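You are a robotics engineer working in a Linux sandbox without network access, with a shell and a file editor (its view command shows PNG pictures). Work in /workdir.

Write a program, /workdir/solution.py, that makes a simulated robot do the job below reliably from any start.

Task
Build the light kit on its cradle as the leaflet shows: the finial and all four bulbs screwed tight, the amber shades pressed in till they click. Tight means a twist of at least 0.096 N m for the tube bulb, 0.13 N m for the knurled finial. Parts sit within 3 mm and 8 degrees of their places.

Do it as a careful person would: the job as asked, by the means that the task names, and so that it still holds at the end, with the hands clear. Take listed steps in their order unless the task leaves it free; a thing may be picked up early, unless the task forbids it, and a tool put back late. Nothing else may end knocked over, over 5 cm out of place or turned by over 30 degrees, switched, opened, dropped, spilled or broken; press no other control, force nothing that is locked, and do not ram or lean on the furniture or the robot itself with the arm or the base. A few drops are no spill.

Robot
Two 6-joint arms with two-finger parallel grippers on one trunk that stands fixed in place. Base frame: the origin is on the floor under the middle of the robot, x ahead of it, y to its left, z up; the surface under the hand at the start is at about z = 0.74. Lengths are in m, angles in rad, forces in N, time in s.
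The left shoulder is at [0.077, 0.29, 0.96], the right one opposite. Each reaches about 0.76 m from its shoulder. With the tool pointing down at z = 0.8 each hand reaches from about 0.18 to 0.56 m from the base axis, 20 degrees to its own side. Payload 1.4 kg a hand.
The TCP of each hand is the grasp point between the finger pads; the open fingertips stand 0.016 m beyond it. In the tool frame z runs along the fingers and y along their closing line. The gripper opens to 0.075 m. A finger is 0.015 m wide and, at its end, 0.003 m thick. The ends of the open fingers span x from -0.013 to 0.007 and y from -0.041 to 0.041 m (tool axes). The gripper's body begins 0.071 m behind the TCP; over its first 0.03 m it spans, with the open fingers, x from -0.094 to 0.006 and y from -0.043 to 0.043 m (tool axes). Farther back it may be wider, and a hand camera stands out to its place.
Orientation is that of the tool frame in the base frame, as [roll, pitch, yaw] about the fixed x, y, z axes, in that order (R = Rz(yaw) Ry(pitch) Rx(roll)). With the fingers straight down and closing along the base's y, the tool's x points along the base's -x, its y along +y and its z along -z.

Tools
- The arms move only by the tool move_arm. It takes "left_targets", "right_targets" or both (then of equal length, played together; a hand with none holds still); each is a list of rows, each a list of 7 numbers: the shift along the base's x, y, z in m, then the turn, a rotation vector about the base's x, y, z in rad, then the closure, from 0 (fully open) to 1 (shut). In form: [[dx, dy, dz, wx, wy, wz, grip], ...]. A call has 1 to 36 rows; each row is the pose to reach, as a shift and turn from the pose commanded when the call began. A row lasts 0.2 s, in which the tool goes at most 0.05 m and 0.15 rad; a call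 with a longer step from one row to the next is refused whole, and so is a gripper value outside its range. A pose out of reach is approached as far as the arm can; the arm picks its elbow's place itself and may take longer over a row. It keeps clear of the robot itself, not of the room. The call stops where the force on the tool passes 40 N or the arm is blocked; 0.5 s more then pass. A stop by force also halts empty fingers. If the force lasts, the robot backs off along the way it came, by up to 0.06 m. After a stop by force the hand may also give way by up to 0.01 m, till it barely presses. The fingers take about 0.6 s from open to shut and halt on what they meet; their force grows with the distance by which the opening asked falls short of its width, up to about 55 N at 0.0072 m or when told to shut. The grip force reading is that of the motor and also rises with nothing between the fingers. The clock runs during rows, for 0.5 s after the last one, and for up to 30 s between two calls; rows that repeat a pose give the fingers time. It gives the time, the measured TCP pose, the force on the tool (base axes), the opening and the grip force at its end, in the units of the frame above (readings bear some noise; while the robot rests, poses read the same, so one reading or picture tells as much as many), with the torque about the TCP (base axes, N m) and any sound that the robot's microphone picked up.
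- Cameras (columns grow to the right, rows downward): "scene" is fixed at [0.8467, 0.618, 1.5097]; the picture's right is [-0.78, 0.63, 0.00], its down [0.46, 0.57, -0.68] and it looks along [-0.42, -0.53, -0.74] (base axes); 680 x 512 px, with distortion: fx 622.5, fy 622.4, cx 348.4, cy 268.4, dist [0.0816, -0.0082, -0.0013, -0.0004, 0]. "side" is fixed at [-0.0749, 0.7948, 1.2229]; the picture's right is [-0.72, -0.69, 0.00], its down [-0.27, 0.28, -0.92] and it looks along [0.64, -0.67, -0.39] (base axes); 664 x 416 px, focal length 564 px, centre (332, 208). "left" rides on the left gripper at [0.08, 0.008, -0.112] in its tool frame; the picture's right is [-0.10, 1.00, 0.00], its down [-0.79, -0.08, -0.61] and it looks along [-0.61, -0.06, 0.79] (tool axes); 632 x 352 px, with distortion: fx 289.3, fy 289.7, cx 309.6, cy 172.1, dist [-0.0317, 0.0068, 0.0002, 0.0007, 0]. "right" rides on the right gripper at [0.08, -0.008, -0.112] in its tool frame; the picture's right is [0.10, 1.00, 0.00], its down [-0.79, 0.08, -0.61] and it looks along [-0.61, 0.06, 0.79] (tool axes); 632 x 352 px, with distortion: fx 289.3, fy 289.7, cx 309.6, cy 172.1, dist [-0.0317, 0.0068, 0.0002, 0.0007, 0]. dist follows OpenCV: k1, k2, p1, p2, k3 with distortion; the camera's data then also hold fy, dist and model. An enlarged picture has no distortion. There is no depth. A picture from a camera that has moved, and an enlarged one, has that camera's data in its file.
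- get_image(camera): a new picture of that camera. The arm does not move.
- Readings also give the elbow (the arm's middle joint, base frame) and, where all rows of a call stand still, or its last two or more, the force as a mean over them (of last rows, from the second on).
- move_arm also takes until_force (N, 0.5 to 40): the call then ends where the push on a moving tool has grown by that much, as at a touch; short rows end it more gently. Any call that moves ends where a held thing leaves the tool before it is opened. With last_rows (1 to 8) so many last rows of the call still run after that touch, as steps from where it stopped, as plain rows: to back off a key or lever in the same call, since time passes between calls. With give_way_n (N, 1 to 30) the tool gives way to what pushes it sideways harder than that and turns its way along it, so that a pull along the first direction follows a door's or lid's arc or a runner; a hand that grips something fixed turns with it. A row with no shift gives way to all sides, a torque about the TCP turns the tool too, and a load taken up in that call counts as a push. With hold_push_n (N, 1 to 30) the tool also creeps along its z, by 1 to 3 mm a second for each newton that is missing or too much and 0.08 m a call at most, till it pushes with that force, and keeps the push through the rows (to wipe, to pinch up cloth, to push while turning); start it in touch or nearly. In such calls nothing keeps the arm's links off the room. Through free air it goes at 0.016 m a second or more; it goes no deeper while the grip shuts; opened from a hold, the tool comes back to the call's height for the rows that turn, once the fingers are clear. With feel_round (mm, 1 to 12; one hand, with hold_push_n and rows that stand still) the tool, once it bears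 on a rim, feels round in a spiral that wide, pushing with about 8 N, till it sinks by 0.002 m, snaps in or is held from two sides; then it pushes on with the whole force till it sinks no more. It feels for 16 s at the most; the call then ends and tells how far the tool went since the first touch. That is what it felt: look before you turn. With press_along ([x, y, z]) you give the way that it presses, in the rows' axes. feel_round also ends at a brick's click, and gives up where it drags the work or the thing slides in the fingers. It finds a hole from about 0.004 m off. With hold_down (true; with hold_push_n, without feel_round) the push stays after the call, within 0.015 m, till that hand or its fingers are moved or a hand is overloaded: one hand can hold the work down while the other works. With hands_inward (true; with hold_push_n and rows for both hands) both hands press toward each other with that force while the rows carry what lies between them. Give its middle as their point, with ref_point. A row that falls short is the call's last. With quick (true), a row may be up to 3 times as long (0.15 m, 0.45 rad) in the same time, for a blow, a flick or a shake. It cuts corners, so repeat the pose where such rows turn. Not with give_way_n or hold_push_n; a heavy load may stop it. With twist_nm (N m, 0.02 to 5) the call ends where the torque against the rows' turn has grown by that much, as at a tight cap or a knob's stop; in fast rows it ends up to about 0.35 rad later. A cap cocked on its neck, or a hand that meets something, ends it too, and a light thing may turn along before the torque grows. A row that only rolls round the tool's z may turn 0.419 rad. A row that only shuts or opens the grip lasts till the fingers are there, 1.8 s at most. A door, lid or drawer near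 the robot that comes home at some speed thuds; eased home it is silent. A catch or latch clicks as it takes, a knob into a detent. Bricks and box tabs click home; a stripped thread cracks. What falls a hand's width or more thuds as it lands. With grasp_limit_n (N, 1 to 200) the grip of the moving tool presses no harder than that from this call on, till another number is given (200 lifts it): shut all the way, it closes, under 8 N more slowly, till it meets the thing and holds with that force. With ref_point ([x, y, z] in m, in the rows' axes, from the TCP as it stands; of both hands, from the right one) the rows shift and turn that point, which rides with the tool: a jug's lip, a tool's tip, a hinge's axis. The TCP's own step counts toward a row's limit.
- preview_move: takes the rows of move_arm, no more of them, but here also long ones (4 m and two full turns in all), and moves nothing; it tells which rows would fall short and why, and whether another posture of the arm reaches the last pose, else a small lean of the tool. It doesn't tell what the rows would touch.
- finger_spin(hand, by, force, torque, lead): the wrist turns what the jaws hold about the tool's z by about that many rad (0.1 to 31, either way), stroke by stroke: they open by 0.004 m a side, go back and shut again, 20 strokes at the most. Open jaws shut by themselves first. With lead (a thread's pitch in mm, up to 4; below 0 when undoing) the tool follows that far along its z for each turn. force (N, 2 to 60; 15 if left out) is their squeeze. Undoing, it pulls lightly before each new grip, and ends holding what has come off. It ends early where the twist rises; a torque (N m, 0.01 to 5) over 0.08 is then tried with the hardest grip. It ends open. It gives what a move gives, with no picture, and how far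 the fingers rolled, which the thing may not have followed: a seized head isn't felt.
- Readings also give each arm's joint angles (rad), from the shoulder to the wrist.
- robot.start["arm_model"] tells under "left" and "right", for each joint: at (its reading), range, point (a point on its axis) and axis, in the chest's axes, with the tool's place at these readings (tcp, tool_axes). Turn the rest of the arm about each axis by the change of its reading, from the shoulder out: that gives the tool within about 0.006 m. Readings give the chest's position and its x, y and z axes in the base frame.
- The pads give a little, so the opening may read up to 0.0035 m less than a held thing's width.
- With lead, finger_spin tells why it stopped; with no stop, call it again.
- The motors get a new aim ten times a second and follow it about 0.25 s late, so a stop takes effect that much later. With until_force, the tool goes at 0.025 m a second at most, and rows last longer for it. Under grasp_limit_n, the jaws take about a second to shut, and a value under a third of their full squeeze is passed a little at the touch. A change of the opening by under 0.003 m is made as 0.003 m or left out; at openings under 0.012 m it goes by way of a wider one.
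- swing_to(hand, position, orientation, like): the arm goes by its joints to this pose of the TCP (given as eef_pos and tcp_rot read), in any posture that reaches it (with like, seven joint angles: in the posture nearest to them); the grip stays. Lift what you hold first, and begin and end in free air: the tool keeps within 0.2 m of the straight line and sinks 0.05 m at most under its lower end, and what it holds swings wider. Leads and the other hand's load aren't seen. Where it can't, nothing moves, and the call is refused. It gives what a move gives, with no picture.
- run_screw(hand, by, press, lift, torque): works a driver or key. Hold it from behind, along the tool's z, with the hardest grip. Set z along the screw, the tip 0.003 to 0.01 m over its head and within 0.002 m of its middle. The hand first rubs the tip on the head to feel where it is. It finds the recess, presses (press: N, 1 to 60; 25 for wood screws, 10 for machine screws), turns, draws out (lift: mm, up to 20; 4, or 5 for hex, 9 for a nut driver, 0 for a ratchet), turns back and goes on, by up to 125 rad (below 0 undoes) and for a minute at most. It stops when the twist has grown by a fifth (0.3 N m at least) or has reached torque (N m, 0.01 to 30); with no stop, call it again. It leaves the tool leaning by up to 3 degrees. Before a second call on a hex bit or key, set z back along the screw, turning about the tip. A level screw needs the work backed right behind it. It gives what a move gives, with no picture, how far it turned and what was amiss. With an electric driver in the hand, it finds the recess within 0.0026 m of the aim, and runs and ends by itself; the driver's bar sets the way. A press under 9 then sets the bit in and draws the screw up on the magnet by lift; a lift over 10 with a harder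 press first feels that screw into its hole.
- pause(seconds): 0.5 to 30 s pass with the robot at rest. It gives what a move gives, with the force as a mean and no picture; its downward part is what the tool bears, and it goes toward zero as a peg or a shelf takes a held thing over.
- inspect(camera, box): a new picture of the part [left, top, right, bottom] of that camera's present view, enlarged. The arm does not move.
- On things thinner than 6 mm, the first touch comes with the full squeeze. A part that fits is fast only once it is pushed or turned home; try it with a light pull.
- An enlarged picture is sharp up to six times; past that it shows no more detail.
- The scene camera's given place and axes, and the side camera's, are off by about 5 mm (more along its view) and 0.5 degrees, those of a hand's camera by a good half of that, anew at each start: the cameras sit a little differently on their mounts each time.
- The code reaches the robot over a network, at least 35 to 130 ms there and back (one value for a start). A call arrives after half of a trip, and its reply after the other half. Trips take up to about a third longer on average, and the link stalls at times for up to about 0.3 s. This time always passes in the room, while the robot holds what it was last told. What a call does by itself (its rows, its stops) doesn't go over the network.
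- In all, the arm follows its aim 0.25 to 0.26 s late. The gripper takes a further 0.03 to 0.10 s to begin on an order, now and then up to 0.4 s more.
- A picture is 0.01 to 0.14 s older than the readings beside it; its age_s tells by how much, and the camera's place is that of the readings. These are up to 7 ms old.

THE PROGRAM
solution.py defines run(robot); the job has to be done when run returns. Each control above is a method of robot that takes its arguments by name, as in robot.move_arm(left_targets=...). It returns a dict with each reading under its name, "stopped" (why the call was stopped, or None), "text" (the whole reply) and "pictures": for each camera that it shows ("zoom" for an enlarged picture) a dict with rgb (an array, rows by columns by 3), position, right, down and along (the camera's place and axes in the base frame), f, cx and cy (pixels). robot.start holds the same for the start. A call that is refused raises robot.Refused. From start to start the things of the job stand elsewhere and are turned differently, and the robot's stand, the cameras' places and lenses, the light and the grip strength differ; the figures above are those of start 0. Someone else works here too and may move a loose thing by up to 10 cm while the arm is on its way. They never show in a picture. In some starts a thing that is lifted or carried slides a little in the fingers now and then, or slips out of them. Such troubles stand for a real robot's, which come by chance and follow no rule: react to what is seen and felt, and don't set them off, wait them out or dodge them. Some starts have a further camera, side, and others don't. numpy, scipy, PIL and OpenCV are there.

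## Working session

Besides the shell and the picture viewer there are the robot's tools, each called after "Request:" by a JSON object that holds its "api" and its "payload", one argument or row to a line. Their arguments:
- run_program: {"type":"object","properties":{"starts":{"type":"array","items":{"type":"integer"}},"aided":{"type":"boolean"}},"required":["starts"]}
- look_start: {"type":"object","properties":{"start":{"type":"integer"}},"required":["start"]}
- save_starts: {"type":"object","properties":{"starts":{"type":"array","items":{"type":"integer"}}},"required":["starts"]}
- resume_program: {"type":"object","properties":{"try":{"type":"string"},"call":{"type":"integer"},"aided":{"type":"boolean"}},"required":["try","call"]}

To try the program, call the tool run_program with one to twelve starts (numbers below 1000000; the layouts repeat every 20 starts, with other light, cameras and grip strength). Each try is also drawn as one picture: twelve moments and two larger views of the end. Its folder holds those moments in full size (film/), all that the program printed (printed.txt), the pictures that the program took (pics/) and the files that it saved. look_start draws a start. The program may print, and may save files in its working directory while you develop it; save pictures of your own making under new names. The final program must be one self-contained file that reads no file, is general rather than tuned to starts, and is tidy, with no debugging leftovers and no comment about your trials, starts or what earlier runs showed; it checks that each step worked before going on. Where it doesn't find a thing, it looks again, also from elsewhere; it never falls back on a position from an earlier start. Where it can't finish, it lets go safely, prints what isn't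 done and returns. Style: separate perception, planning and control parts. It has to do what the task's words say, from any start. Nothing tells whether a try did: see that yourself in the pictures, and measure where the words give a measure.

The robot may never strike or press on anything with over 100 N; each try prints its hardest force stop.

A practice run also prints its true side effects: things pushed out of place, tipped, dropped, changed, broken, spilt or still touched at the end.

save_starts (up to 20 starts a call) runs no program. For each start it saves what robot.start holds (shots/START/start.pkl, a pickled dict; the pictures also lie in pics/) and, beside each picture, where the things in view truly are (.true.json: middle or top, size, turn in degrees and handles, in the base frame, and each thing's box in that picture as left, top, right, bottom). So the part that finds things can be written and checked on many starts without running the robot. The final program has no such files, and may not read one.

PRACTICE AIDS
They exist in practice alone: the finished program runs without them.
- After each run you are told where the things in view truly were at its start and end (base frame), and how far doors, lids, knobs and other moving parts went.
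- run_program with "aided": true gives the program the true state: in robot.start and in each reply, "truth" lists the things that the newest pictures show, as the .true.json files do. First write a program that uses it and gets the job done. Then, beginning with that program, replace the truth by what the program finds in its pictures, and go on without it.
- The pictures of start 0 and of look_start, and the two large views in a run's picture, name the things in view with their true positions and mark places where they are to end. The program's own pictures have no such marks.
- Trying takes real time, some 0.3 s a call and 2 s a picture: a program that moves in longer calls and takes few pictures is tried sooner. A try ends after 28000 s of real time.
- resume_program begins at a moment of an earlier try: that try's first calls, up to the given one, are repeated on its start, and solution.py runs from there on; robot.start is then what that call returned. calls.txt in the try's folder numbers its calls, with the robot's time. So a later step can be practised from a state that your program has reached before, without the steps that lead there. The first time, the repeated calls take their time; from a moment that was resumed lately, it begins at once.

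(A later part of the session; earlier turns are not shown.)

```bash
cd /workdir/dev; cat s1_base.py; cat s4_belief.py | head -330
```

```text
"""Builds the four-lamp light kit on its cradle.

Order of the leaflet: centre cap, neck, finial, shade cups, sleeves, bulbs, shades.

The file has these parts: geometry, models of the things, perception, planning,
control, and the job itself. Lengths are in m and angles in rad, unless a name
or a docstring says mm or degrees. A pose is a 4 x 4 matrix.
"""
import functools
import itertools
from dataclasses import dataclass

import cv2
import numpy as np
from scipy.linalg import block_diag
from scipy.spatial import ConvexHull
from scipy.spatial.transform import Rotation

# ============================================================================
# Geometry
# ============================================================================

MM = 0.001
DEG = np.pi / 180
UP = np.array([0.0, 0.0, 1.0])


def norm(v):
    return np.linalg.norm(v, axis=-1)


def unit(v):
    return v / np.maximum(norm(v), 1e-12)[..., None]


def turn(rotvec):
    return Rotation.from_rotvec(rotvec).as_matrix()


def rotvec(R):
    return Rotation.from_matrix(R).as_rotvec()


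def pose(R=np.eye(3), p=(0, 0, 0)):
    T = np.zeros(np.broadcast_shapes(np.shape(R)[:-2], np.shape(p)[:-1]) + (4, 4))
    T[..., :3, :3], T[..., :3, 3], T[..., 3, 3] = R, p, 1
    return T


def inv(T):
    return pose(T[:3, :3].T, -T[:3, :3].T @ T[:3, 3])


def carry(T, points):
    """The points as pose T places them; a stack of poses gives a stack of results."""
    points = np.asarray(points)
    origin = T[..., :3, 3] if points.ndim == 1 else T[..., None, :3, 3]
    return points @ np.swapaxes(T[..., :3, :3], -1, -2) + origin


def shifted(T, by):
    return pose(T[..., :3, :3], T[..., :3, 3] + by)


def moved(T, twist):
    """T shifted by twist[:3] and turned about its own origin by twist[3:]."""
    return pose(turn(twist[3:]) @ T[:3, :3], T[:3, 3] + twist[:3])


def gap(A, B):
    """The twist that takes pose A to pose B."""
    return np.r_[B[:3, 3] - A[:3, 3], rotvec(B[:3, :3] @ A[:3, :3].T)]


def hinge(point, by):
    """The motion that turns about a point by a rotation vector."""
    R = turn(by)
    return pose(R, point - R @ point)


def between(a, b):
    """The shortest rotation vector that takes direction a to direction b."""
    axis = np.cross(a, b)
    return unit(axis) * np.arctan2(norm(axis), a @ b)


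def angle_about(axis, a, b):
    """The angle by which direction a has to turn about an axis to face like b."""
    return np.arctan2((axis * np.cross(a, b)).sum(-1), (a * b).sum(-1) - (a * axis).sum(-1) * (b * axis).sum(-1))


def tilt_of(T):
    return np.arccos(np.clip(T[..., 2, 2], -1, 1))


def twist_map(R, origin):
    """Turns a twist about `origin`, given in the axes R, into one about the world's origin."""
    return np.block([[R, np.cross(origin, R.T).T], [np.zeros((3, 3)), R]])


def nearest_rotation(M):
    u, _, vt = np.linalg.svd(M)
    return u @ vt


def hand_axes(yaw, lean):
    """Tool axes with a level closing line; the fingers lean from straight down toward yaw."""
    return turn(np.multiply.outer(yaw, UP)) @ turn([0, -lean, 0]) @ np.diag([-1.0, 1.0, -1.0])



# ============================================================================
# Perception: what the program believes about the kit, the parts and the arms
# ============================================================================
# All poses from here on are in the kit's frame, in which the board's top is z = 0.


def spread(shift_mm, turn_degrees):
    """Standard deviations of a pose; each argument is one number or three."""
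    return np.r_[np.broadcast_to(shift_mm, 3) * MM, np.broadcast_to(turn_degrees, 3) * DEG]


class Belief:
    """The joint covariance of small corrections to a set of frames."""

    def __init__(self):
        self.frames, self.cov = [], np.zeros((0, 0))

    def enrol(self, frame, sigma):
        self.frames.append(frame)
        self.cov = block_diag(self.cov, np.diag(np.square(sigma)))
        return np.arange(len(self.cov) - len(sigma), len(self.cov))

    def fade(self, slot, sigma, kept=0.0):
        """Forgets all but the share `kept` of what is known about some corrections."""
        self.cov[slot] *= kept
        self.cov[:, slot] *= kept
        self.loosen(slot, sigma * np.sqrt(1 - kept ** 2))

    def loosen(self, slot, sigma):
        self.cov[slot, slot] += np.square(sigma)

    def refresh(self):
        for frame in self.frames:
            frame.refresh()

    def correct(self, step):
        for frame in self.frames:
            frame.correct(step[frame.slot])
            frame.refresh()


class Frame:
    """An uncertain pose within a parent frame; its corrections turn it about the point `pivot`."""

    def __init__(self, belief, parent, local, sigma, pivot=(0, 0, 0)):
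        self.belief, self.parent, self.local, self.pivot = belief, parent, local, pivot
        self.slot = belief.enrol(self, sigma)
        self.refresh()

    @property
    def above(self):
        return np.eye(4) if self.parent is None else self.parent.pose

    def refresh(self):
        self.pose = self.above @ self.local

    def correct(self, step):
        self.local = shifted(hinge(carry(self.local, self.pivot), step[3:]) @ self.local, step[:3])

    def own_twists(self):
        return twist_map(self.above[:3, :3], carry(self.pose, self.pivot))

    def twists(self):
        """How the frame moves with each of the belief's corrections."""
        result = np.zeros((6, len(self.belief.cov))) if self.parent is None else self.parent.twists()
        result[:, self.slot] = self.own_twists()
        return result

    def put(self, at, sigma, parent=None, pivot=(0, 0, 0)):
        """Starts afresh from the pose `at`."""
        self.parent, self.pivot = parent, pivot
        self.local = inv(self.above) @ at
        self.belief.fade(self.slot, sigma)
        self.belief.refresh()


class Thing(Frame, Solid):
    """A solid whose pose is estimated. `support` is the share of its outline that the last look confirmed."""

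    def __init__(self, belief, kind, at, sigma):
        Solid.__init__(self, kind, at)
        Frame.__init__(self, belief, None, at, sigma)
        self.support, self.mounted = np.nan, False


class BoardFrame(Frame, Board):
    """The board, which may lie a little off its usual place under the kit."""


class Joints(Frame):
    """The tool's pose as the motors read it, corrected for each joint's offset, sag, play and drift."""
    PLAY = 0.004
    DRIFT = np.array([1.0, 1.0, 1.0, 2.0, 2.0, 2.0]) * 0.001
    SAG = np.array([0, 0, 0, 0.012, 0.025, 0])

    def __init__(self, belief, parent, linkage):
        self.linkage, self.angles, self.slack = linkage, linkage.rest, np.zeros(6)
        self.reading, self.terms = linkage.home, np.zeros((4, 6))
        self.terms[1] = self.SAG
        self.factors = np.array([np.ones(6), linkage.loads(self.angles), self.slack, np.ones(6)])
        sigma = np.r_[np.full(6, 0.025), 0.002 + self.SAG / 2, np.full(6, 0.002), self.DRIFT]
        super().__init__(belief, parent, linkage.home, sigma)

    @property
    def errors(self):
        return (self.factors * self.terms).sum(0)

    def read(self, angles, reading):
        travel, self.angles, self.reading = angles - self.angles, angles, reading
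        self.slack = np.clip(self.slack + 2 * travel / self.PLAY, -1, 1)
        self.factors[1:3] = self.linkage.loads(angles), self.slack
        kept = 0.97 * np.exp(-np.abs(travel).sum())
        self.terms[3] *= kept
        self.belief.fade(self.slot[-6:], self.DRIFT, kept)
        self.belief.refresh()

    def refresh(self):
        true, self.points, self.axes = self.linkage.forward(self.angles + self.errors)
        self.local = true @ inv(self.linkage.forward(self.angles)[0]) @ self.reading
        super().refresh()

    def correct(self, step):
        self.terms += step.reshape(4, 6)

    def own_twists(self):
        screws = twist_map(self.above[:3, :3], self.above[:3, 3]) @ np.c_[np.cross(self.points, self.axes), self.axes].T
        return np.hstack([screws * factor for factor in self.factors])


def read_tool(reply, name):
    return pose(Rotation.from_euler("xyz", reply[name + "_tcp_rot"]).as_matrix(), reply[name + "_eef_pos"])


class Arm:
    """Where an arm's fingers and its camera truly are."""

    def __init__(self, belief, base, name, start):
        chest = pose(nearest_rotation(np.array(start["chest axes"]).T), start["chest position"])
        self.name, self.linkage = name, Linkage(start["arm_model"][name], chest)
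        self.given_mount = inv(read_tool(start, name)) @ View(start["pictures"][name]).pose
        self.foot = Frame(belief, base, np.eye(4), spread(5, 0.9), self.linkage.points[0])
        self.joints = Joints(belief, self.foot, self.linkage)
        self.tool = Frame(belief, self.joints, np.eye(4), spread(3, 2.5))
        self.camera = Frame(belief, self.tool, self.given_mount, spread(4, 0.3))
        self.read(start)

    def read(self, reply):
        self.opening = reply[self.name + "_grip_width"]
        self.joints.read(np.array(reply[self.name + "_joint angles"])[Linkage.JOINTS], read_tool(reply, self.name))

    def read_view(self, view):
        self.joints.read(self.joints.angles, view.pose @ inv(self.given_mount))

    def lose_faith(self):
        """Becomes less sure of what has been learnt about the arm's joints."""
        self.foot.belief.loosen(self.foot.slot, spread(2, 0.3))
        self.foot.belief.loosen(self.joints.slot, np.outer([0.005, 0, 0, 0.015], [1, 1, 1, 2, 2, 2]).ravel())

    @property
    def shoulder(self):
        return carry(self.foot.pose, self.linkage.points[0])

    def angles_for(self, tools):
        """The joint readings at a stack of true tool poses, leaving out sag; and the elbow's bend."""
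        angles, bend = self.linkage.inverse(inv(self.foot.pose) @ tools @ inv(self.tool.local))
        return angles - self.joints.terms[0], bend - self.joints.terms[0, 2]

    def commands_for(self, tools, forces):
        """The poses to command so that the soft arm stands at true tool poses while forces act on the tool."""
        offsets, sag = self.joints.terms[:2]
        commands = []
        for tool, force, angles in zip(tools, forces, self.angles_for(tools)[0]):
            give = sag * self.linkage.loads(angles) + \
                (sag + 1 / Linkage.STIFFNESS) * self.linkage.torques(angles, force @ self.foot.pose[:3, :3])
            error = self.linkage.forward(angles + offsets)[0] @ inv(self.linkage.forward(angles - give)[0])
            commands.append(inv(self.foot.pose @ error) @ tool @ inv(self.tool.local))
        return commands


@dataclass
class Sight:
    """A view, the frame of its camera, some bodies, and a function that predicts their outline in it."""
    view: View
    camera: Frame
    bodies: list
    predict: callable


def match_outline(sight, cov, narrowing):
    """Finds the edges near one sight's outline.

    Gives, for each body seen: the body, its twists against the camera, the information
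    matrix and vector about that twist, and how well each of its points was confirmed.
    """
    view = sight.view
    view.pose = sight.camera.pose
    outline = sight.predict(view)
    if not len(outline):
        return []
    pull = view.pull(outline.points, outline.normals)
    lever, f = np.c_[pull, np.cross(outline.points, pull)], view.f[0]
    twists = {k: sight.bodies[k].twists() - sight.camera.twists() for k in np.unique(outline.owner)}
    doubt = np.zeros(len(outline))
    for k, twist in twists.items():
        own = outline.owner == k
        doubt[own] = np.sqrt(((lever[own] @ (twist @ cov @ twist.T)) * lever[own]).sum(1))
    tolerance = 1 + 0.2 * MM * norm(pull)
    reach = np.maximum(np.minimum(3 * doubt, 0.048 * f) * narrowing, 2 * tolerance)
    offset, weight = find_edges(view, outline, np.minimum(reach, 16))
    confirmed = np.minimum(2 * weight, 1) * (np.abs(offset) < reach / 2)
    weight = 0.4 * weight * (reach <= 16) / (1 + (4 * offset / reach) ** 2)
    matches = []
    for k, twist in twists.items():
        own = outline.owner == k
        weighted = lever[own].T * weight[own] * np.clip(5 * confirmed[own].mean() - 0.75, 0, 1)
        middle = outline.points[own].mean(0)
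        off_scale = np.r_[0.003 * (middle - view.eye), 0, 0, 0]
        misfit = twist_map(np.eye(3), middle) @ np.c_[np.diag(spread(0.12, 0.2)), off_scale]
        soften = np.linalg.inv(np.eye(6) + weighted @ lever[own] @ misfit @ misfit.T)
        matches.append((sight.bodies[k], twist, soften @ weighted @ lever[own], soften @ weighted @ offset[own],
                        confirmed[own]))
    return matches


def fit(belief, sights, rounds=8):
    """Corrects the belief till the outlines lie on the pictures' edges; tells how well each body was confirmed."""
    prior, total = np.linalg.inv(belief.cov), np.zeros(len(belief.cov))
    for narrowing in np.geomspace(1, 0.1, rounds):
        information, vector, confirmed = prior.copy(), -prior @ total, {}
        for sight in sights:
            for body, twist, matrix, pull, marks in match_outline(sight, belief.cov, narrowing):
                used = np.flatnonzero(twist.any(0))
                information[np.ix_(used, used)] += twist[:, used].T @ matrix @ twist[:, used]
                vector += twist.T @ pull
                confirmed[body] = np.r_[confirmed.get(body, []), marks]
        step = np.linalg.solve(information, vector)
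        belief.correct(step)
        total += step
    cov = np.linalg.inv(information)
    belief.cov = (cov + cov.T) / 2
    return confirmed


def snap(belief, sight, lose_faith):
    """Where the outline's place in the picture is too uncertain for `fit`, moves it as a whole onto the best edges.

    The sight's first body stands for all of them. Calls `lose_faith` first if they lie much farther off than expected.
    """
    view = sight.view
    view.pose = sight.camera.pose
    outline = sight.predict(view)
    if len(outline) < 15:
        return
    point = outline.points[norm(outline.pixels - outline.pixels.mean(0)).argmin()]
    pull = view.pull(np.array([point, point]), np.eye(2))
    lever = np.c_[pull, np.cross(point, pull)] @ (sight.bodies[0].twists() - sight.camera.twists())
    doubt = lever @ belief.cov @ lever.T
    shift = best_shift(view, outline, doubt)
    DEV.snapped(shift, doubt)  # DEV
    if shift @ np.linalg.solve(doubt + 4 * np.eye(2), shift) > 9:
        lose_faith()
        doubt = lever @ belief.cov @ lever.T
    if np.trace(doubt) > 3 ** 2:
        belief.correct(belief.cov @ lever.T @ np.linalg.solve(doubt + np.eye(2), shift))


KIT = [("body", 0 * UP), ("stud", 0 * UP)] + [("socket", spot) for spot in SOCKET_SPOTS]


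class Scene:
    """The kit, its parts and the two arms, kept up to date from readings and pictures."""
    FIXED = spread(0.05, 0.05)
    AHEAD = np.array([0.5, 0, 0.74 - TABLE])    # the frame's origin in the base frame, till the kit is found

    def __init__(self, robot):
        self.robot, self.belief = robot, Belief()
        self.base = Frame(self.belief, None, pose(p=-self.AHEAD), self.FIXED)
        self.arms = {name: Arm(self.belief, self.base, name, robot.start) for name in ("left", "right")}
        self.board = BoardFrame(self.belief, None, np.eye(4), spread((0.5, 0.5, 0.05), (0.02, 0.02, 0.1)))
        self.things = []
        self.lost = []      # spots near which a part went missing

    def add(self, kind, at, sigma):
        self.things.append(Thing(self.belief, kind, at, sigma))
        return self.things[-1]

    def forget(self, part):
        if part in self.things:
            self.things.remove(part)
            self.lost += [part.middle * (1, 1, 0)] * (part.kind in PARTS)

    def doubt_board(self):
        """Allows for the board having slid a little."""
        self.belief.loosen(self.base.slot, spread((1, 1, 0), (0, 0, 0.2)))

    def loose(self, kind):
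        return [thing for thing in self.things if thing.kind == kind and not thing.mounted]

    def attach(self, arm, part, height):
        """Lets a part ride with the fingers, which have centred it at some height above its foot."""
        local, pivot = inv(arm.tool.pose) @ part.pose, UP * height
        local = hinge(carry(local, pivot), between(local[:3, 2], unit(local[:3, 2] * (1, 0, 1)))) @ local
        local = shifted(local, -carry(local, pivot) * (0, 1, 0))
        part.put(arm.tool.pose @ local, spread((0.7, 0.4, 0.7), (0.4, 1.5, 0.4)), arm.tool, pivot)

    def without(self, part):
        return [thing for thing in self.things if thing is not part]

    def missing(self):
        """The kinds of which not all parts are accounted for."""
        return [kind for kind, count in PARTS.items() if sum(thing.kind == kind for thing in self.things) < count]

    def read(self, reply):
        for arm in self.arms.values():
            arm.read(reply)

    def hidden(self, view, points):
        return np.any([hand_cover(arm.tool.pose, arm.opening)(view, points) for arm in self.arms.values()], 0)

    def picture(self, arm, box=None):
        reply = self.robot.get_image(camera=arm.name) if box is None else \
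            self.robot.inspect(camera=arm.name, box=[int(side) for side in box])
        view = View(next(iter(reply["pictures"].values())))
        view.call = self.robot.calls  # DEV
        arm.read_view(view)
        view.pose = arm.camera.pose
        return view
```

```bash
cd /workdir/dev; sed -n 331,560p s4_belief.py
```

```text
    def close_up(self, arm, view, points):
        """An enlarged picture of the part of `view` that shows some points."""
        pixels = view.project(points)
        half = np.clip((np.ptp(pixels, axis=0) / view.size).max() * 0.7, 0.1, 0.5) * view.size
        middle = np.clip((pixels.min(0) + pixels.max(0)) / 2, half, view.size - half)
        return self.picture(arm, np.r_[middle - half, middle + half])

    def sight(self, arm, view, bodies):
        return Sight(view, arm.camera, bodies,
                     lambda seen: predict_outline(seen, bodies, self.things, self.board, self.hidden))

    def rate(self, view, solid, motions, others, slack=0.5 * MM):
        """How well a view shows a solid, up to 1, after each of a stack of motions; about 0.08 is mere chance."""
        blur = max(1.5, slack * view.f[0] / norm(solid.middle - view.eye))
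        strides = np.round((carry(motions, solid.middle) - solid.middle) / (9 * MM)) * 9 * MM
        hits, points = np.zeros((2, len(motions)))
        for stride in np.unique(strides, axis=0):
            own, near = (strides == stride).all(1), Solid(solid.kind, shifted(solid.pose, stride))
            outline = predict_outline(view, [near], others + [near], self.board, self.hidden, spacing=4.0)
            hits[own], points[own] = sharpness(view, outline, motions[own] @ pose(p=-stride), blur, solid.shape.clear)
        return 0.08 + (hits - 0.08 * points) / (points.max() + 10)

    def track(self, view, part, motions):
        """Moves a part by the one of some motions that the view clearly favours; tells whether there was one."""
        if self.in_view(view, part, self.without(part)) < 0.1:
            return False
        travel = norm(carry(motions, part.points) - part.points).mean(1)
        scores = self.rate(view, part, motions, self.without(part)) - travel - 0.3 * norm(rotvec(motions[:, :3, :3]))
        DEV.sought(part, scores, travel < 1.5 * MM, motions)  # DEV
        if scores.max() < scores[travel < 1.5 * MM].max() + 0.03:
            return False
        part.local = inv(part.above) @ motions[scores.argmax()] @ part.pose
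        part.refresh()
        return True

    def align(self, arm, views):
        """Fits everything to some views that were taken from one place."""
        sights = [self.sight(arm, view, [self.board] + self.things) for view in views]
        confirmed = fit(self.belief, sights)
        for thing in self.things:
            marks = confirmed.get(thing, [])
            thing.support = np.mean(marks) if len(marks) >= 15 else np.nan
        DEV.looked(self, arm, sights, confirmed)  # DEV
        for view in views:
            view.pose = arm.camera.pose

    def in_view(self, view, solid, others):
        """The share of a solid's outline that a view can show."""
        whole = predict_outline(view, [solid], [solid], self.board, margin=-2000)
        return len(predict_outline(view, [solid], others + [solid], self.board, self.hidden)) / max(len(whole), 1)

    def look(self, arm, part=None, motions=None, sigma=None):
        """Fits everything to a new picture, and to an enlarged one of a part.

        The part may have crept by about `sigma`, or have made one of `motions`.
        """
        views = [self.picture(arm)]
        standing = [thing for thing in self.things if not thing.parent]
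        snap(self.belief, self.sight(arm, views[0], [self.board] + standing), arm.lose_faith)
        views[0].pose = arm.camera.pose
        if motions is not None:
            self.belief.loosen(part.slot, sigma * (3 if self.track(views[0], part, motions) else 1))
        if part is not None:
            views.append(self.close_up(arm, views[0], part.points))
        self.align(arm, views)
        return views[0]

    def audit(self, arm, view):
        """Forgets the loose things that the last look didn't confirm and an enlarged picture doesn't show either."""
        for thing in [t for t in self.things if t.support < 0.15 and not (t.mounted or t.parent)]:
            if self.in_view(view, thing, self.without(thing)) > 0.6:
                seen = self.close_up(arm, view, thing.points)
                score = self.rate(seen, thing, shifts_within(3 * MM, 0.5 * MM), self.without(thing)).max()
                DEV.say('audit', thing.kind, thing.foot * 1000, 'sup %.2f score %.2f' % (thing.support, score))  # DEV
                if score < 0.14:
                    self.forget(thing)

    def look_at_loose(self, arm, part):
        """Looks at a loose part, which may have been nudged; tells whether it is there."""
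        sigma = spread((0.5, 0.5, 0.1), 0.1 if part.plumb else 1)
        self.audit(arm, self.look(arm, part, shifts_within(8 * MM, MM), sigma))
        return part in self.things and not part.support < 0.2

    def look_at_mounted(self, arm, part):
        """Looks at a part on the kit, which may sit higher or lower than thought; tells whether it is there."""
        self.look(arm, part, pose(p=np.outer(np.arange(-8, 30, 0.5) * MM, UP)), spread((0.1, 0.1, 0.5), 0.1))
        return not part.support < 0.2

    def look_at_held(self, arm, part):
        """Looks at a part between the fingers, which may have tipped there, or slid as far as their tips."""
        tool = arm.tool.pose
        farthest = part.points[:, 2].max() - carry(tool, FINGERTIPS)[:, 2].min()
        motions = [hinge(tool[:3, 3], tool[:3, 1] * tilt * DEG) @ pose(p=-UP * slide * MM)
                   for tilt in range(-18, 19, 2) for slide in range(-6, 6 + max(int(farthest / MM), 0))]
        self.look(arm, part, np.array(motions), spread((0.4, 0.1, 0.4), (0.1, 0.6, 0.1)))

    def look_at_fingers(self, arm):
        """Finds out more about where the hand's camera sits against its fingers."""
        view = self.picture(arm)
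        tips = carry(arm.tool.pose, np.array([(0, -45, 16), (0, 45, 16), (-35, 0, -24)]) * MM)
        sights = [Sight(seen, arm.camera, [arm.tool], lambda v: finger_outline(v, arm.tool.pose, arm.opening))
                  for seen in (view, self.close_up(arm, view, tips))]
        fit(self.belief, sights)

    def find_kit(self, arm):
        """Looks for the kit and, if it is in view, makes its frame that of the scene."""
        view = self.picture(arm)
        mask = open_parts(view, [], self.hidden)
        bodies, scores = scan(view, mask, mask, "body", [np.eye(4)], ((-0.25, -0.6), (0.3, 0.6)), lambda spots: 0)
        best, kit, shifts = 0, None, shifts_within(30 * MM, 3 * MM)
        for yaw in np.arange(-45, 45, 3) * DEG:
            guess = bodies[scores.argmax()] @ pose(turn(yaw * UP))
            solids = [Solid(kind, guess @ pose(p=spot)) for kind, spot in KIT]
            fits = likeness(view, predict_outline(view, solids, solids, Board(guess), spacing=6.0), shifts, 2.5, mask)
            if fits.max() > best:
                best, kit = fits.max(), shifts[fits.argmax()] @ guess
        DEV.say('kit', scores.max(), best, kit[:3, 3] + self.AHEAD, rotvec(kit[:3, :3]) / DEG)  # DEV
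        if best < 0.15:
            return False
        self.base.put(inv(kit) @ self.base.pose, spread((25, 25, 8), (0.3, 0.3, 4)), pivot=kit[:3, 3] + self.AHEAD)
        kit_things = [self.add(kind, pose(p=spot), self.FIXED) for kind, spot in KIT]
        for thing in kit_things:
            thing.mounted = True
        self.look(arm)
        self.look(arm, kit_things[0])
        if np.nanmean([0] + [thing.support for thing in kit_things]) > 0.3:
            return True
        self.things = []
        self.base.put(pose(p=-self.AHEAD), self.FIXED)
        return False

    @staticmethod
    def has_room(spot, radius, solids):
        """Whether a circle on the ground is free of the lower parts of some solids."""
        for solid in solids:
            rings = carry(solid.pose, np.outer(np.linspace(0, solid.shape.height, 5), UP))
            if (norm((rings - spot)[:, :2]) < radius + solid.shape.radius)[rings[:, 2] < 0.035].any():
                return False
        return True

    def refine(self, view, guesses, fallen):
        """The solid that a view shows best near some guesses, and how well its outline is seen.

        One that has `fallen` may lean on something.
        """
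        patch, stay = Patch(view, self.board, open_parts(view, self.things, self.hidden)), np.eye(4)[None]

        def edges(solid, motions, size):
            return self.rate(view, solid, motions, self.things, 2 * MM * size)

        def judged(solid, handicap=0.0):
            outline = predict_outline(view, [solid], self.things + [solid], self.board, self.hidden)
            blur = max(1.5, MM * view.f[0] / norm(solid.middle - view.eye))
            score = edges(solid, stay, 0.2)[0] + likeness(view, outline, stay, blur)[0]
            DEV.say('   lean' if handicap else '   rival', solid.kind, (solid.foot * 1000).round(), solid.axis, '%.2f %.2f' % (score, patch.share(solid, stay)[0]))  # DEV
            return score + patch.share(solid, stay)[0] - handicap, score, solid

        def resting(solid):
            level = solid.shape.lowest(solid.pose)
            return judged(climb(solid, level, spread((2.5, 2.5, 0), (0, 0, 6)), (1, 0.6, 0.3, 0.15), edges))

        def leaning(solid):
            level = solid.shape.lowest(solid.pose)
            solid = climb(solid, level, spread(4, 12), (1, 0.8, 0.6, 0.4),
                          lambda s, motions, _: patch.share(s, motions))
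            return climb(solid, level, spread(2.5, 5), (1, 0.7, 0.4, 0.2),
                         lambda s, motions, size: edges(s, motions, size) + patch.share(s, motions))

        results = [resting(guess) for guess in guesses]
        results += [judged(leaning(result[2]), 0.1) for result in sorted(results, key=lambda r: -r[0])[:2 * fallen]]
        best = max(results, key=lambda result: result[0])[2]
        if fallen and best.shape.flat:      # it looks much the same either way up
            spot = np.r_[best.middle[:2], self.board.level(best.middle)]
            results += [resting(Solid(best.kind, best.shape.resting(spot, tilt))) for tilt in (0, np.pi)]
        return max(results, key=lambda result: result[0])[:0:-1]

    def confirm(self, arm, view, guesses, fallen):
        """Takes an enlarged picture of some rival guesses; if it bears one out, adds that part to the scene."""
        seen = self.close_up(arm, view, np.vstack([guess.points for guess in guesses]))
        guess, score = self.refine(seen, guesses, fallen)
        if score < 0.38:
            return False
        known, stand, spot = list(self.things), None, guess.middle * (1, 1, 0)
        if guess.kind in STANDS and not fallen and self.has_room(spot, 0, self.loose(STANDS[guess.kind])):
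            stand = self.add(STANDS[guess.kind], pose(p=spot), spread((3, 3, 0.1), 0.1))
        part = self.add(guess.kind, guess.pose, self.FIXED)
        ground, pivot = spot + UP * guess.shape.lowest(guess.pose), UP * guess.shape.height / 2
        if abs(guess.axis[2]) > np.cos(2 * DEG):
            part.put(guess.shape.resting(ground, np.pi * (guess.axis[2] < 0)), spread((3, 3, 0.5), 0.1))
        else:
            lies_level = abs(guess.axis[2]) < 0.01 and abs(ground[2] - self.board.level(spot)) < 0.1 * MM
            part.put(guess.pose, spread((3, 3, 0.3 if lies_level else 1.5), 4), pivot=pivot)
        self.align(arm, [seen])
        DEV.tell('   fitted', part)  # DEV
        if stand:
            stand.put(pose(p=part.foot * (1, 1, 0)), spread((1, 1, 0.1), 0.1))
        if not part.support > 0.45:
            self.things = known
        return part in self.things

    def discover(self, arm, fallen, hints):
        """Adds the missing parts that the camera sees on the ground, where they may have `fallen`, or as hinted."""
        view = self.look(arm)
        self.audit(arm, view)
        for hint in hints:
            if hint.kind in self.missing() and \
                    self.rate(view, hint, shifts_within(2 * MM, MM), self.things).max() > 0.14:
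                self.confirm(arm, view, [hint], fallen)
        mask = open_parts(view, self.things, self.hidden)
        strange, region = strange_parts(view, self.board, mask), GROUND if fallen else (BOARD.min(0), BOARD.max(0))
        guesses = Guesses({kind: scan(view, mask, strange, kind, rest_poses(kind, fallen), region, self.board.level)
                           for kind in self.missing()})
        refuted = 0
        while refuted < 6 and (rivals := guesses.rivals(view, self.missing())):
            obstacles = [thing for thing in self.things if thing.kind not in STANDS.values()]
            possible = [guess for guess in rivals if self.has_room(guess.middle, 0.3 * guess.shape.radius, obstacles)
                        and self.in_view(view, guess, self.things) > (0.4 if fallen else 0.6)]
            DEV.say('rivals', len(rivals), len(possible), '%.2f' % guesses.scores.max())  # DEV
            if possible and possible[0] is rivals[0] and self.confirm(arm, view, possible, fallen):
                guesses.explain(view, open_parts(view, self.things[-1:], self.hidden))
                guesses.drop(self.things[-1])
            else:
                refuted += rivals[0] in possible
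                for guess in possible if rivals[0] in possible else rivals[:1]:
                    guesses.drop(guess)
```

```bash
cd /workdir/dev; cat s6_control.py
```

```text
# ============================================================================
# Control
# ============================================================================


class Setback(Exception):
    """A step went wrong in a way that another attempt may mend."""


class Hand:
    """Moves one hand to true poses in the kit's frame."""
    FREE = np.zeros(3)
    ROWS = 24       # in one call, so that it turns by less than half a turn

    def __init__(self, robot, scene, name):
        self.robot, self.scene, self.name, self.arm = robot, scene, name, scene.arms[name]
        self.closure, self.reply = 0.0, robot.start
        self.part = None                # what it carries
        self.load = self.FREE           # the force on the tool for which the present command allows
        self.shortfall = np.zeros(6)    # how much further it was told to go than it went

    @property
    def pose(self):
        return self.arm.tool.pose

    @property
    def force(self):
        return norm(self.reply[self.name + "_contact_force"])

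    @property
    def twist(self):
        """The torque, in N m, with which the hand turns something clockwise as seen from above."""
        return self.reply[self.name + "_ft_torque"][2]

    @property
    def heard(self):
        return str(self.reply.get("heard", ""))

    def send(self, shifts, **options):
        """Plays rows of six numbers with the present grip; tells why they were stopped, or None."""
        rows, before = [[*map(float, shift), self.closure] for shift in shifts], self.arm.joints.reading
        self.reply = self.robot.move_arm(**{self.name + "_targets": rows}, **options)
        self.scene.read(self.reply)
        self.shortfall = self.shortfall + shifts[-1] - gap(before, self.arm.joints.reading)
        stop = self.reply["stopped"] or ("out of reach" if "out of reach" in self.reply["text"] else None)
        DEV.moved(self, rows, options)  # DEV
        if stop:
            self.load, self.shortfall = self.FREE, np.zeros(6)
        if self.part and ("left the tool" in (stop or "") or self.arm.opening < self.part.shape.radius / 2):
            raise Setback(f"the {self.part.kind} left the fingers")
        return stop

    def follow(self, poses, loads=None, **options):
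        """Goes through poses, one a row, bearing a force at each; tells why it was stopped, or None."""
        loads = np.broadcast_to(self.FREE if loads is None else loads, (len(poses), 3))
        poses = np.concatenate([[self.pose], within_limits(self.arm, poses)])
        commands = short_steps(self.arm.commands_for(poses, np.vstack([self.load, loads])))
        self.load = loads[-1]
        for first in range(0, len(commands) - 1, self.ROWS):
            stop = self.send([gap(commands[first], T) for T in commands[first + 1:first + 1 + self.ROWS]], **options)
            if stop:
                return stop
        return None

    def glide(self, goal, **options):
        """Goes straight to a pose."""
        return self.follow(pace([self.pose, goal], 0.015, 0.1), **options)

    def travel(self, goal):
        """Goes to a pose over everything that stands in between."""
        points, relief = hand_points(self.arm.opening), Relief(self.scene.without(self.part), 15 * MM)
        relief.top = np.maximum(relief.top, max((SHAPES[kind].height for kind in self.scene.missing()), default=TABLE))
        if self.part:
            points = np.vstack([points, carry(inv(self.pose), self.part.points)])
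            route = plan_carrying(self.arm, self.part, goal, points, relief)
        else:
            route = plan_route(self.arm, self.pose, goal, points, relief)
        stop = self.follow(pace(route, 0.03, 0.12))
        if stop:
            raise Setback(f"the {self.name} hand was {stop}")

    def settle(self, goal, sideways, upward):
        """Corrects the soft arm's place till it is near enough to a pose; fails if something keeps it far from it."""
        self.shortfall, leeway = np.zeros(6), max(3 * MM, 1.7 * upward)
        for _ in range(6):
            error = gap(self.pose, goal)
            if norm(error[:2]) < sideways and abs(error[2]) < upward and norm(error[3:5]) < 1.2 * DEG:
                return
            self.glide(goal)
            if norm(self.shortfall[:3]) > 18 * MM and self.force > 6:       # it bears on something
                DEV.say('bears', gap(self.pose, goal) * 1000, self.shortfall * 1000)  # DEV
                self.ease()
                leeway += 2 * MM
                break
        error = gap(self.pose, goal)
        DEV.say('unsettled', error * 1000, self.shortfall * 1000)  # DEV
        if norm(error[:2]) > sideways + 2 * MM or abs(error[2]) > upward + leeway:
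            self.ease()
            raise Setback(f"the {self.name} hand doesn't get to its place")

    def ease(self):
        """Takes back the part of its last commands that the hand couldn't follow."""
        rows = 1 + int(max(norm(self.shortfall[:3]) / 0.03, norm(self.shortfall[3:]) / 0.1))
        self.send(np.outer(np.arange(1, rows + 1) / rows, -self.shortfall))
        self.shortfall = np.zeros(6)

    def lower(self, goal):
        """Goes down to a pose, or till the hand meets something."""
        for _ in range(4):
            height, self.shortfall = self.pose[2, 3], np.zeros(6)
            if not self.glide(goal, until_force=4) and self.shortfall[2] < -3 * MM:
                self.shortfall *= (0, 0, 0.7, 0, 0, 0)
                self.ease()
            if self.pose[2, 3] < goal[2, 3] + 7 * MM or self.pose[2, 3] > height - MM:
                return

    def drag(self, touch, way):
        """Goes down toward a pose, bears lightly on what it meets, and draws that along."""
        self.settle(shifted(touch, UP * 17 * MM), MM, 3 * MM)
        self.lower(shifted(touch, -UP * 8 * MM))
        self.follow(pace([self.pose, shifted(self.pose, way + 5 * MM * unit(way))], 0.006, 0.1), 4 * UP)
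        self.glide(shifted(self.pose, UP * 40 * MM))

    def press(self, force):
        """Pushes down on what it holds, up to a force in N, and lets up again, without leaving its place.

        The push leans a little with the fingers, which spares the soft wrist.
        """
        outward = unit((self.pose[:3, 3] - self.arm.shoulder) * (1, 1, 0))
        way = UP - 0.45 * (self.pose[:3, 2] @ outward) * outward
        levels = np.arange(force, 0, -0.5)
        commands = self.arm.commands_for(np.array([self.pose] * len(levels)), np.outer(levels, way))
        peak = next(level for level, T in zip(levels, commands) if norm(gap(commands[-1], T)[:3]) < 0.19)
        shares = np.r_[np.linspace(0, 1, 14)[1:], 1, np.linspace(1, 0, 10)]
        DEV.say('press', peak)  # DEV
        self.follow(np.array([self.pose] * len(shares)), np.outer(shares * peak, way))

    def screw_poses(self, place, angles):
        """The poses that follow the thread of a place clockwise by some angles."""
        drops = np.outer(angles * THREADS[place.kind][0] / (2 * np.pi), UP)
        return shifted(hinge(place.foot, -np.outer(angles, UP)) @ self.pose, -drops)

    def turn_screw(self, place, last_yaw, push=0.0):
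        """Turns what it holds clockwise as far as a yaw, pushing with some N; tells whether it met resistance."""
        angle = yaw_of(self.pose) - last_yaw
        poses = self.screw_poses(place, np.linspace(0, angle, 2 + int(abs(angle) / 0.125))[1:])
        stop = self.follow(poses, push * UP, twist_nm=0.14)
        if push and not stop:
            self.follow(self.pose[None])
        return bool(stop) or self.twist > 0.14

    def tighten(self, place, last_yaw):
        """Turns on in small steps till the twist is well over what is tight; gives the highest twist felt."""
        highest = 0
        for _ in range(14):
            if highest > THREADS[place.kind][1] + 0.2 or yaw_of(self.pose) < last_yaw - 5 * DEG:
                break
            self.follow(self.screw_poses(place, np.array([3, 3]) * DEG))
            highest = max(highest, self.twist)
            print('%.2f' % self.twist, end=' ')  # DEV
        return highest

    def set_opening(self, width):
        """Sets the opening for the next move."""
        self.closure = float(np.clip(1 - width / 0.075, 0, 1))

    def open(self, width):
        self.part = None
        self.set_opening(width)
        self.send(np.zeros((1, 6)))

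    def holds(self, kind):
        """Whether the opening is that of fingers shut on a part of some kind."""
        return self.closure == 1 and -7 * MM < self.arm.opening - 2 * SHAPES[kind].radius < 2 * MM

    def squeeze(self, kind):
        self.closure = 1.0
        self.send(np.zeros((1, 6)), grasp_limit_n=GRIPS[kind].force)
        if not self.holds(kind):
            raise Setback(f"the fingers missed the {kind}")
```

```bash
cd /workdir/dev; cat s7_job.py
```

```text
# ============================================================================
# The job
# ============================================================================


class Job:
    """Takes the steps of the leaflet one by one, checks each, and mends what goes wrong."""
    ATTEMPTS = 7
    PARKING = dict(left=(0.27, 0.48, 1.02), right=(0.27, -0.42, 1.02))     # in the base frame
    SURVEY = np.array([(x, y, 0) for x in (-0.1, 0.03) for y in (0, 0.22, -0.22)])

    def __init__(self, robot):
        self.robot, self.scene = robot, Scene(robot)
        self.hands = {name: Hand(robot, self.scene, name) for name in self.scene.arms}
        self.hand = self.hands["left"]      # the one at work
        self.calibrated = []
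        self.todo = leaflet()
        self.setbacks = 0           # at the present place
        self.way_back = None        # how to put the carried part back where it was taken

    # ---- getting to know the scene

    def park(self, hand):
        goal = self.scene.base.pose @ pose(hand_axes(0, 0), self.PARKING[hand.name])
        if norm(gap(hand.pose, goal)[:3]) > 0.06:
            hand.travel(goal)

    def use(self, arm):
        """Puts an arm to work, and the other one out of its way."""
        self.park(next(hand for hand in self.hands.values() if hand.arm is not arm))
        self.hand = self.hands[arm.name]
        if self.scene.things and arm not in self.calibrated:
            self.calibrate(arm)

    def calibrate(self, arm):
        """Learns how an arm, its fingers and its camera differ from their readings."""
        views = [viewpoint(arm, np.zeros(3), swing) for swing in (0, 0.6, -0.6)]
        for index, view in enumerate(view for view in views if view is not None):
            self.hand.travel(view)
            self.scene.look(arm, self.scene.things[0])
            for width in (0.022, 0.045, 0.075) * (index == 0):
                self.hand.open(width)
                self.scene.look_at_fingers(arm)
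        self.calibrated.append(arm)
        DEV.say('mount', gap(arm.given_mount, arm.camera.local) * 1000)  # DEV

    def watch(self, spot, swing=0.0):
        """Brings a hand's camera over a spot; tells whether one gets there."""
        for arm in sorted(self.scene.arms.values(), key=lambda a: a is not self.hand.arm):
            if viewpoint(arm, spot, swing) is not None:
                self.use(arm)
                self.hand.travel(viewpoint(arm, spot, swing))
                return True
        return False

    def find_kit(self):
        for swing, side in itertools.product((0, 0.5), (0.15, -0.15, 0.45, -0.45)):
            if self.watch(np.array([0, side, 0]), swing) and self.scene.find_kit(self.hand.arm):
                return
        raise Setback("the kit isn't to be seen")

    def find_parts(self, place):
        """Looks round till all parts are accounted for; one that went missing may also have fallen onto a place."""
        lost = self.scene.lost
        hints = [Solid(place.kind, place.at(height)) for height in (place.rest, *place.entries)
                 if any(norm((spot - place.foot)[:2]) < 0.03 for spot in lost)]
        for swing, spot in itertools.product((0, 0.6, -0.6), [*lost, *self.SURVEY]):
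            if self.scene.missing() and self.watch(spot, swing):
                self.scene.discover(self.hand.arm, bool(lost or swing), hints)
        self.scene.lost = []
        DEV.missing(self)  # DEV

    # ---- bringing a part to its place

    def check_sight(self, part, look):
        """Looks at a part; fails if it isn't there."""
        if not look(self.hand.arm, part):
            DEV.tell('unseen', part)  # DEV
            self.scene.forget(part)
            raise Setback(f"the {part.kind} isn't where it should be")
        DEV.tell('seen', part)  # DEV

    def grip(self, part, plan, look):
        """Closes the fingers round a part; `look` finds it anew and tells whether it is there."""
        hand, above = self.hand, plan.hold.rise(part.pose)

        def grasp(rise):
            return shifted(plan.hold.tool(part.pose, plan.take_spin), UP * rise)

        hand.set_opening(open_width(part.kind))
        hand.travel(grasp(above))
        self.check_sight(part, look)
        if self.scene.lost and not self.setbacks:
            raise Setback("a part has been moved")
        hand.settle(grasp(above), 3 * MM, 6 * MM)
        hand.glide(grasp(7 * MM), until_force=8)
        self.check_sight(part, look)
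        DEV.say('line', gap(hand.pose, grasp(7 * MM)) * 1000)  # DEV
        if norm(gap(hand.pose, grasp(7 * MM))[:3]) > 12 * MM:
            raise Setback(f"the {hand.name} hand is off its line")
        hand.settle(grasp(0), 1.5 * MM, 1.5 * MM)
        hand.squeeze(part.kind)

    def take(self, part, plan):
        """Picks a part up, and checks that it hasn't slid in the fingers."""
        hand = self.hand
        self.grip(part, plan, self.scene.look_at_loose)
        self.way_back = spare_place(part.kind, part.pose), plan.hold, plan.take_spin
        self.scene.attach(hand.arm, part, plan.hold.height)
        hand.part = part
        hand.glide(shifted(hand.pose, UP * 40 * MM))
        DEV.lifted(self)  # DEV
        self.scene.look_at_held(hand.arm, part)
        DEV.tell('held', part)  # DEV
        if norm(carry(part.local, UP * plan.hold.height) - UP * plan.hold.setback) > 7 * MM:
            raise Setback(f"the {part.kind} slid in the fingers")

    def insert(self, place, hold, spin):
        """Carries the part over a place and lowers it there, looking before each narrow passage.

        Its distance from the camera is what is least sure, so further tries aim a little nearer or farther.
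        """
        hand, part = self.hand, self.hand.part
        outward = unit(hold.tool(place.home, spin)[:3, 0] * (-1, -1, 0))

        def at(height, aim=0.0):
            return hold.carrying(part, shifted(place.at(height), outward * aim), spin)

        hand.travel(at(place.entries[0] + 30 * MM))
        for entry, floor in zip(place.entries, [*place.entries[1:] + 15 * MM, place.rest]):
            for aim in np.array([0, -1.5, 0, -3, 1.5]) * MM:
                for rise, sideways in ((10 * MM, 2 * MM), (5 * MM, 0.9 * MM)):
                    self.scene.look_at_held(hand.arm, part)
                    hand.settle(at(entry + rise, aim), sideways, 3 * MM)
                DEV.tell('over', part)  # DEV
                hand.lower(at(floor - 6 * MM, aim))
                DEV.tell('down', part)  # DEV
                if place.kind in THREADS and place in self.todo:
                    self.scene.look_at_held(hand.arm, part)
                    DEV.tell('sits', part)  # DEV
                if place.admits(part, entry, floor):
                    break
                hand.glide(at(entry + 10 * MM))
            else:
                raise Setback(f"the {part.kind} doesn't go down onto the {place.name}")

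    def release(self, place):
        """Lets go of the carried part, backs off, and checks that it sits at a place, or looks where it has toppled."""
        hand, part, on_kit = self.hand, self.hand.part, place in self.todo
        hand.open(open_width(part.kind))
        part.put(place.at(place.rest), spread((0.5, 0.5, 1.5) if on_kit else (2, 2, 0.3), 0.5))
        hand.glide(shifted(hand.pose, UP * 25 * MM))
        if part.shape.flat and not part.upright:
            self.scene.forget(part)
            return self.find_parts(self.todo[0])
        self.check_sight(part, self.scene.look_at_mounted if on_kit else self.scene.look_at_loose)
        if part.foot[2] > place.rest + 2.5 * MM:
            raise Setback(f"the {part.kind} sits too high")

    def pull_out(self, kind, wanted):
        """Drags a flat part of some kind into the open, if one has less room than is wanted; tells whether it did."""
        for part in self.scene.loose(kind):
            lies_flat = part.shape.flat and part.plumb and abs(part.shape.lowest(part.pose)) < 3 * MM
            if lies_flat and (found := plan_drag(self.scene, part, wanted)):
                (arm, touch, way), planned = found, part.middle
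                DEV.say('PLAN drag', arm.name, (part.middle * 1000).round(), way * 1000, 'yaw %.0f lean %.0f' % (yaw_of(touch) / DEG, np.arccos(-touch[2, 2]) / DEG))  # DEV
                self.use(arm)
                self.hand.set_opening(0)
                self.hand.travel(shifted(touch, UP * 45 * MM))
                self.check_sight(part, self.scene.look_at_loose)
                self.hand.drag(shifted(touch, part.middle - planned), way)
                self.scene.forget(part)
                self.find_parts(self.todo[0])
                return True
        return False

    def next_move(self, place):
        """Finds, and if need be makes room for, the next move toward filling a place; as plan_supply gives it."""
        self.pull_out(place.kind, 2 * MM)
        for _ in range(3):
            for margin in (3 * MM, MM):
                if found := plan_supply(self.scene, place, self.hand.arm, margin):
                    return found
            if not self.pull_out(place.kind, 25 * MM):
                break
        if found := plan_clearing(self.scene, place.kind):
            return found
        for part in self.scene.loose(place.kind):
            self.scene.forget(part)
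        raise Setback(f"no {place.kind} is within reach")

    def supply(self, place):
        """Brings a loose part to a place, if need be by way of spots where it is turned or changes hands; gives it."""
        for part in self.scene.loose(place.kind):
            if part.upright and norm(part.foot - place.at(place.rest)[:3, 3]) < 3 * MM:
                return part
        for _ in range(6):
            part, goal, plan = self.next_move(place)
            DEV.plan(part, goal, plan)  # DEV
            self.use(plan.arm)
            self.take(part, plan)
            screwed = goal is place and place.kind in THREADS
            self.insert(goal, plan.hold, plan.sweep[1] if screwed else plan.put_spin)
            if screwed:
                self.hand.turn_screw(place, plan.sweep[0], push=2)
            self.release(goal)
            if goal is place:
                return part
        raise Setback(f"the {place.kind} didn't get to its place")

    # ---- making it fast

    def regrip(self, place):
        """Grips the part at a place in the way that is best for working on it; gives that plan."""
        plan = plan_work(self.scene, place, self.hand.arm, 3 * MM) or plan_work(self.scene, place, self.hand.arm, MM)
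        if not plan:
            raise Setback(f"the {place.name} is out of reach")
        DEV.plan(place.part, place, plan)  # DEV
        self.use(plan.arm)
        self.grip(place.part, plan, self.scene.look_at_mounted)
        return plan

    def screw_down(self, place):
        """Turns a threaded part, stroke by stroke, till it is both down and tight.

        The joints' friction shows in the twist, so it has to be far over what is tight once, or well over it twice.
        """
        plan, part = self.regrip(place), place.part
        hand, (pitch, tight) = self.hand, THREADS[place.kind]

        def grasp(spin):
            return plan.hold.tool(pose(p=part.foot), spin)

        turns, proof = 2 + 1.5 * (part.foot[2] - place.foot[2]) / pitch, 0
        for _ in range(2 + int(2 * np.pi * turns / np.ptp(plan.sweep))):
            twist = hand.tighten(place, plan.sweep[0]) if hand.turn_screw(place, plan.sweep[0]) else 0
            DEV.say('stroke', (plan.sweep[1] - yaw_of(hand.pose)) // DEG, 'twist %.2f %.2f' % (hand.twist, twist), 'w %.1f' % (hand.arm.opening * 1000), end=' ')  # DEV
            hand.open(open_width(part.kind))
            part.put(place.at(part.foot[2]), spread((0.2, 0.2, 1.5), 0.3))
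            hand.follow(grasp(np.linspace(yaw_of(hand.pose), plan.sweep[1], 3 + int(np.ptp(plan.sweep) / 0.13))[1:]))
            self.scene.look(hand.arm, part)
            print('z %.1f sup %.2f' % (part.foot[2] * 1000, part.support))  # DEV
            proof = (twist > tight + 0.1) * (proof + 1 + (twist > tight + 0.2))
            if proof >= 2 and part.foot[2] < place.foot[2] + min(0.6 * proof, 2.6) * MM:
                return
            hand.settle(grasp(plan.sweep[1]), 1.5 * MM, 2 * MM)
            hand.squeeze(part.kind)
        raise Setback(f"the {place.name} doesn't get tight")

    def press_home(self, place):
        """Presses a shade into its cup, harder each time, till it clicks."""
        self.regrip(place)
        hand, clicked = self.hand, False
        for force in (24, 30, 36):
            hand.press(force)
            clicked = "snap" in hand.heard or "click" in hand.heard
            if clicked:
                break
        hand.open(open_width(place.kind))
        hand.glide(shifted(hand.pose, UP * 25 * MM))
        self.scene.look_at_mounted(hand.arm, place.part)
        DEV.tell('pressed', place.part)  # DEV
        if not clicked:
            raise Setback(f"the {place.name} doesn't click")

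    # ---- the whole

    def recover(self):
        """Gets the hand empty and clear after a setback."""
        hand, part, way_back, self.way_back = self.hand, self.hand.part, self.way_back, None
        if part and hand.holds(part.kind):
            if way_back:
                self.insert(*way_back)
                self.release(way_back[0])
                if self.setbacks > 2:       # it may not lie as was thought
                    self.scene.forget(part)
                return
            hand.lower(shifted(hand.pose, -UP * part.shape.lowest(part.pose)))
        if part:
            self.scene.forget(part)
        hand.open(min(max(hand.arm.opening + 2 * FINGER_ROOM, 0.03), 0.075) if hand.closure == 1 else hand.arm.opening)
        hand.glide(shifted(hand.pose, UP * 40 * MM))

    def fill(self, place):
        if not self.scene.things:
            self.find_kit()
        supplied = place.part in self.scene.things
        if self.scene.lost or not (supplied or self.scene.loose(place.kind)):
            self.find_parts(place)
        if place not in self.todo: raise Setback('skipped')  # DEV
        if not supplied:
            place.part = self.supply(place)
            place.part.mounted = True
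        if place.kind in THREADS:
            self.screw_down(place)
        elif place.kind == "shade":
            self.press_home(place)

    def attempt(self, step, *arguments):
        """Takes a step; tells whether it went well."""
        try:
            step(*arguments)
            return True
        except (Setback, self.robot.Refused) as trouble:
            print("Setback:", trouble)
            return False

    def work(self):
        while self.todo and self.setbacks < self.ATTEMPTS:
            if self.attempt(self.fill, self.todo[0]):
                print("Done:", self.todo.pop(0).name)
                self.setbacks = 0
                DEV.save(self)  # DEV
                if DEV.enough(self): return  # DEV
            else:
                self.setbacks += 1
                DEV.setback(self)  # DEV
                self.scene.doubt_board()
                any(self.attempt(self.recover) for _ in range(3))
        for hand in self.hands.values():
            self.attempt(self.park, hand)
        print("Not done: " + ", ".join(place.name for place in self.todo) if self.todo else "The light kit is built.")


def run(robot):
    return DEV.run(robot)  # DEV
    Job(robot).work()
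```

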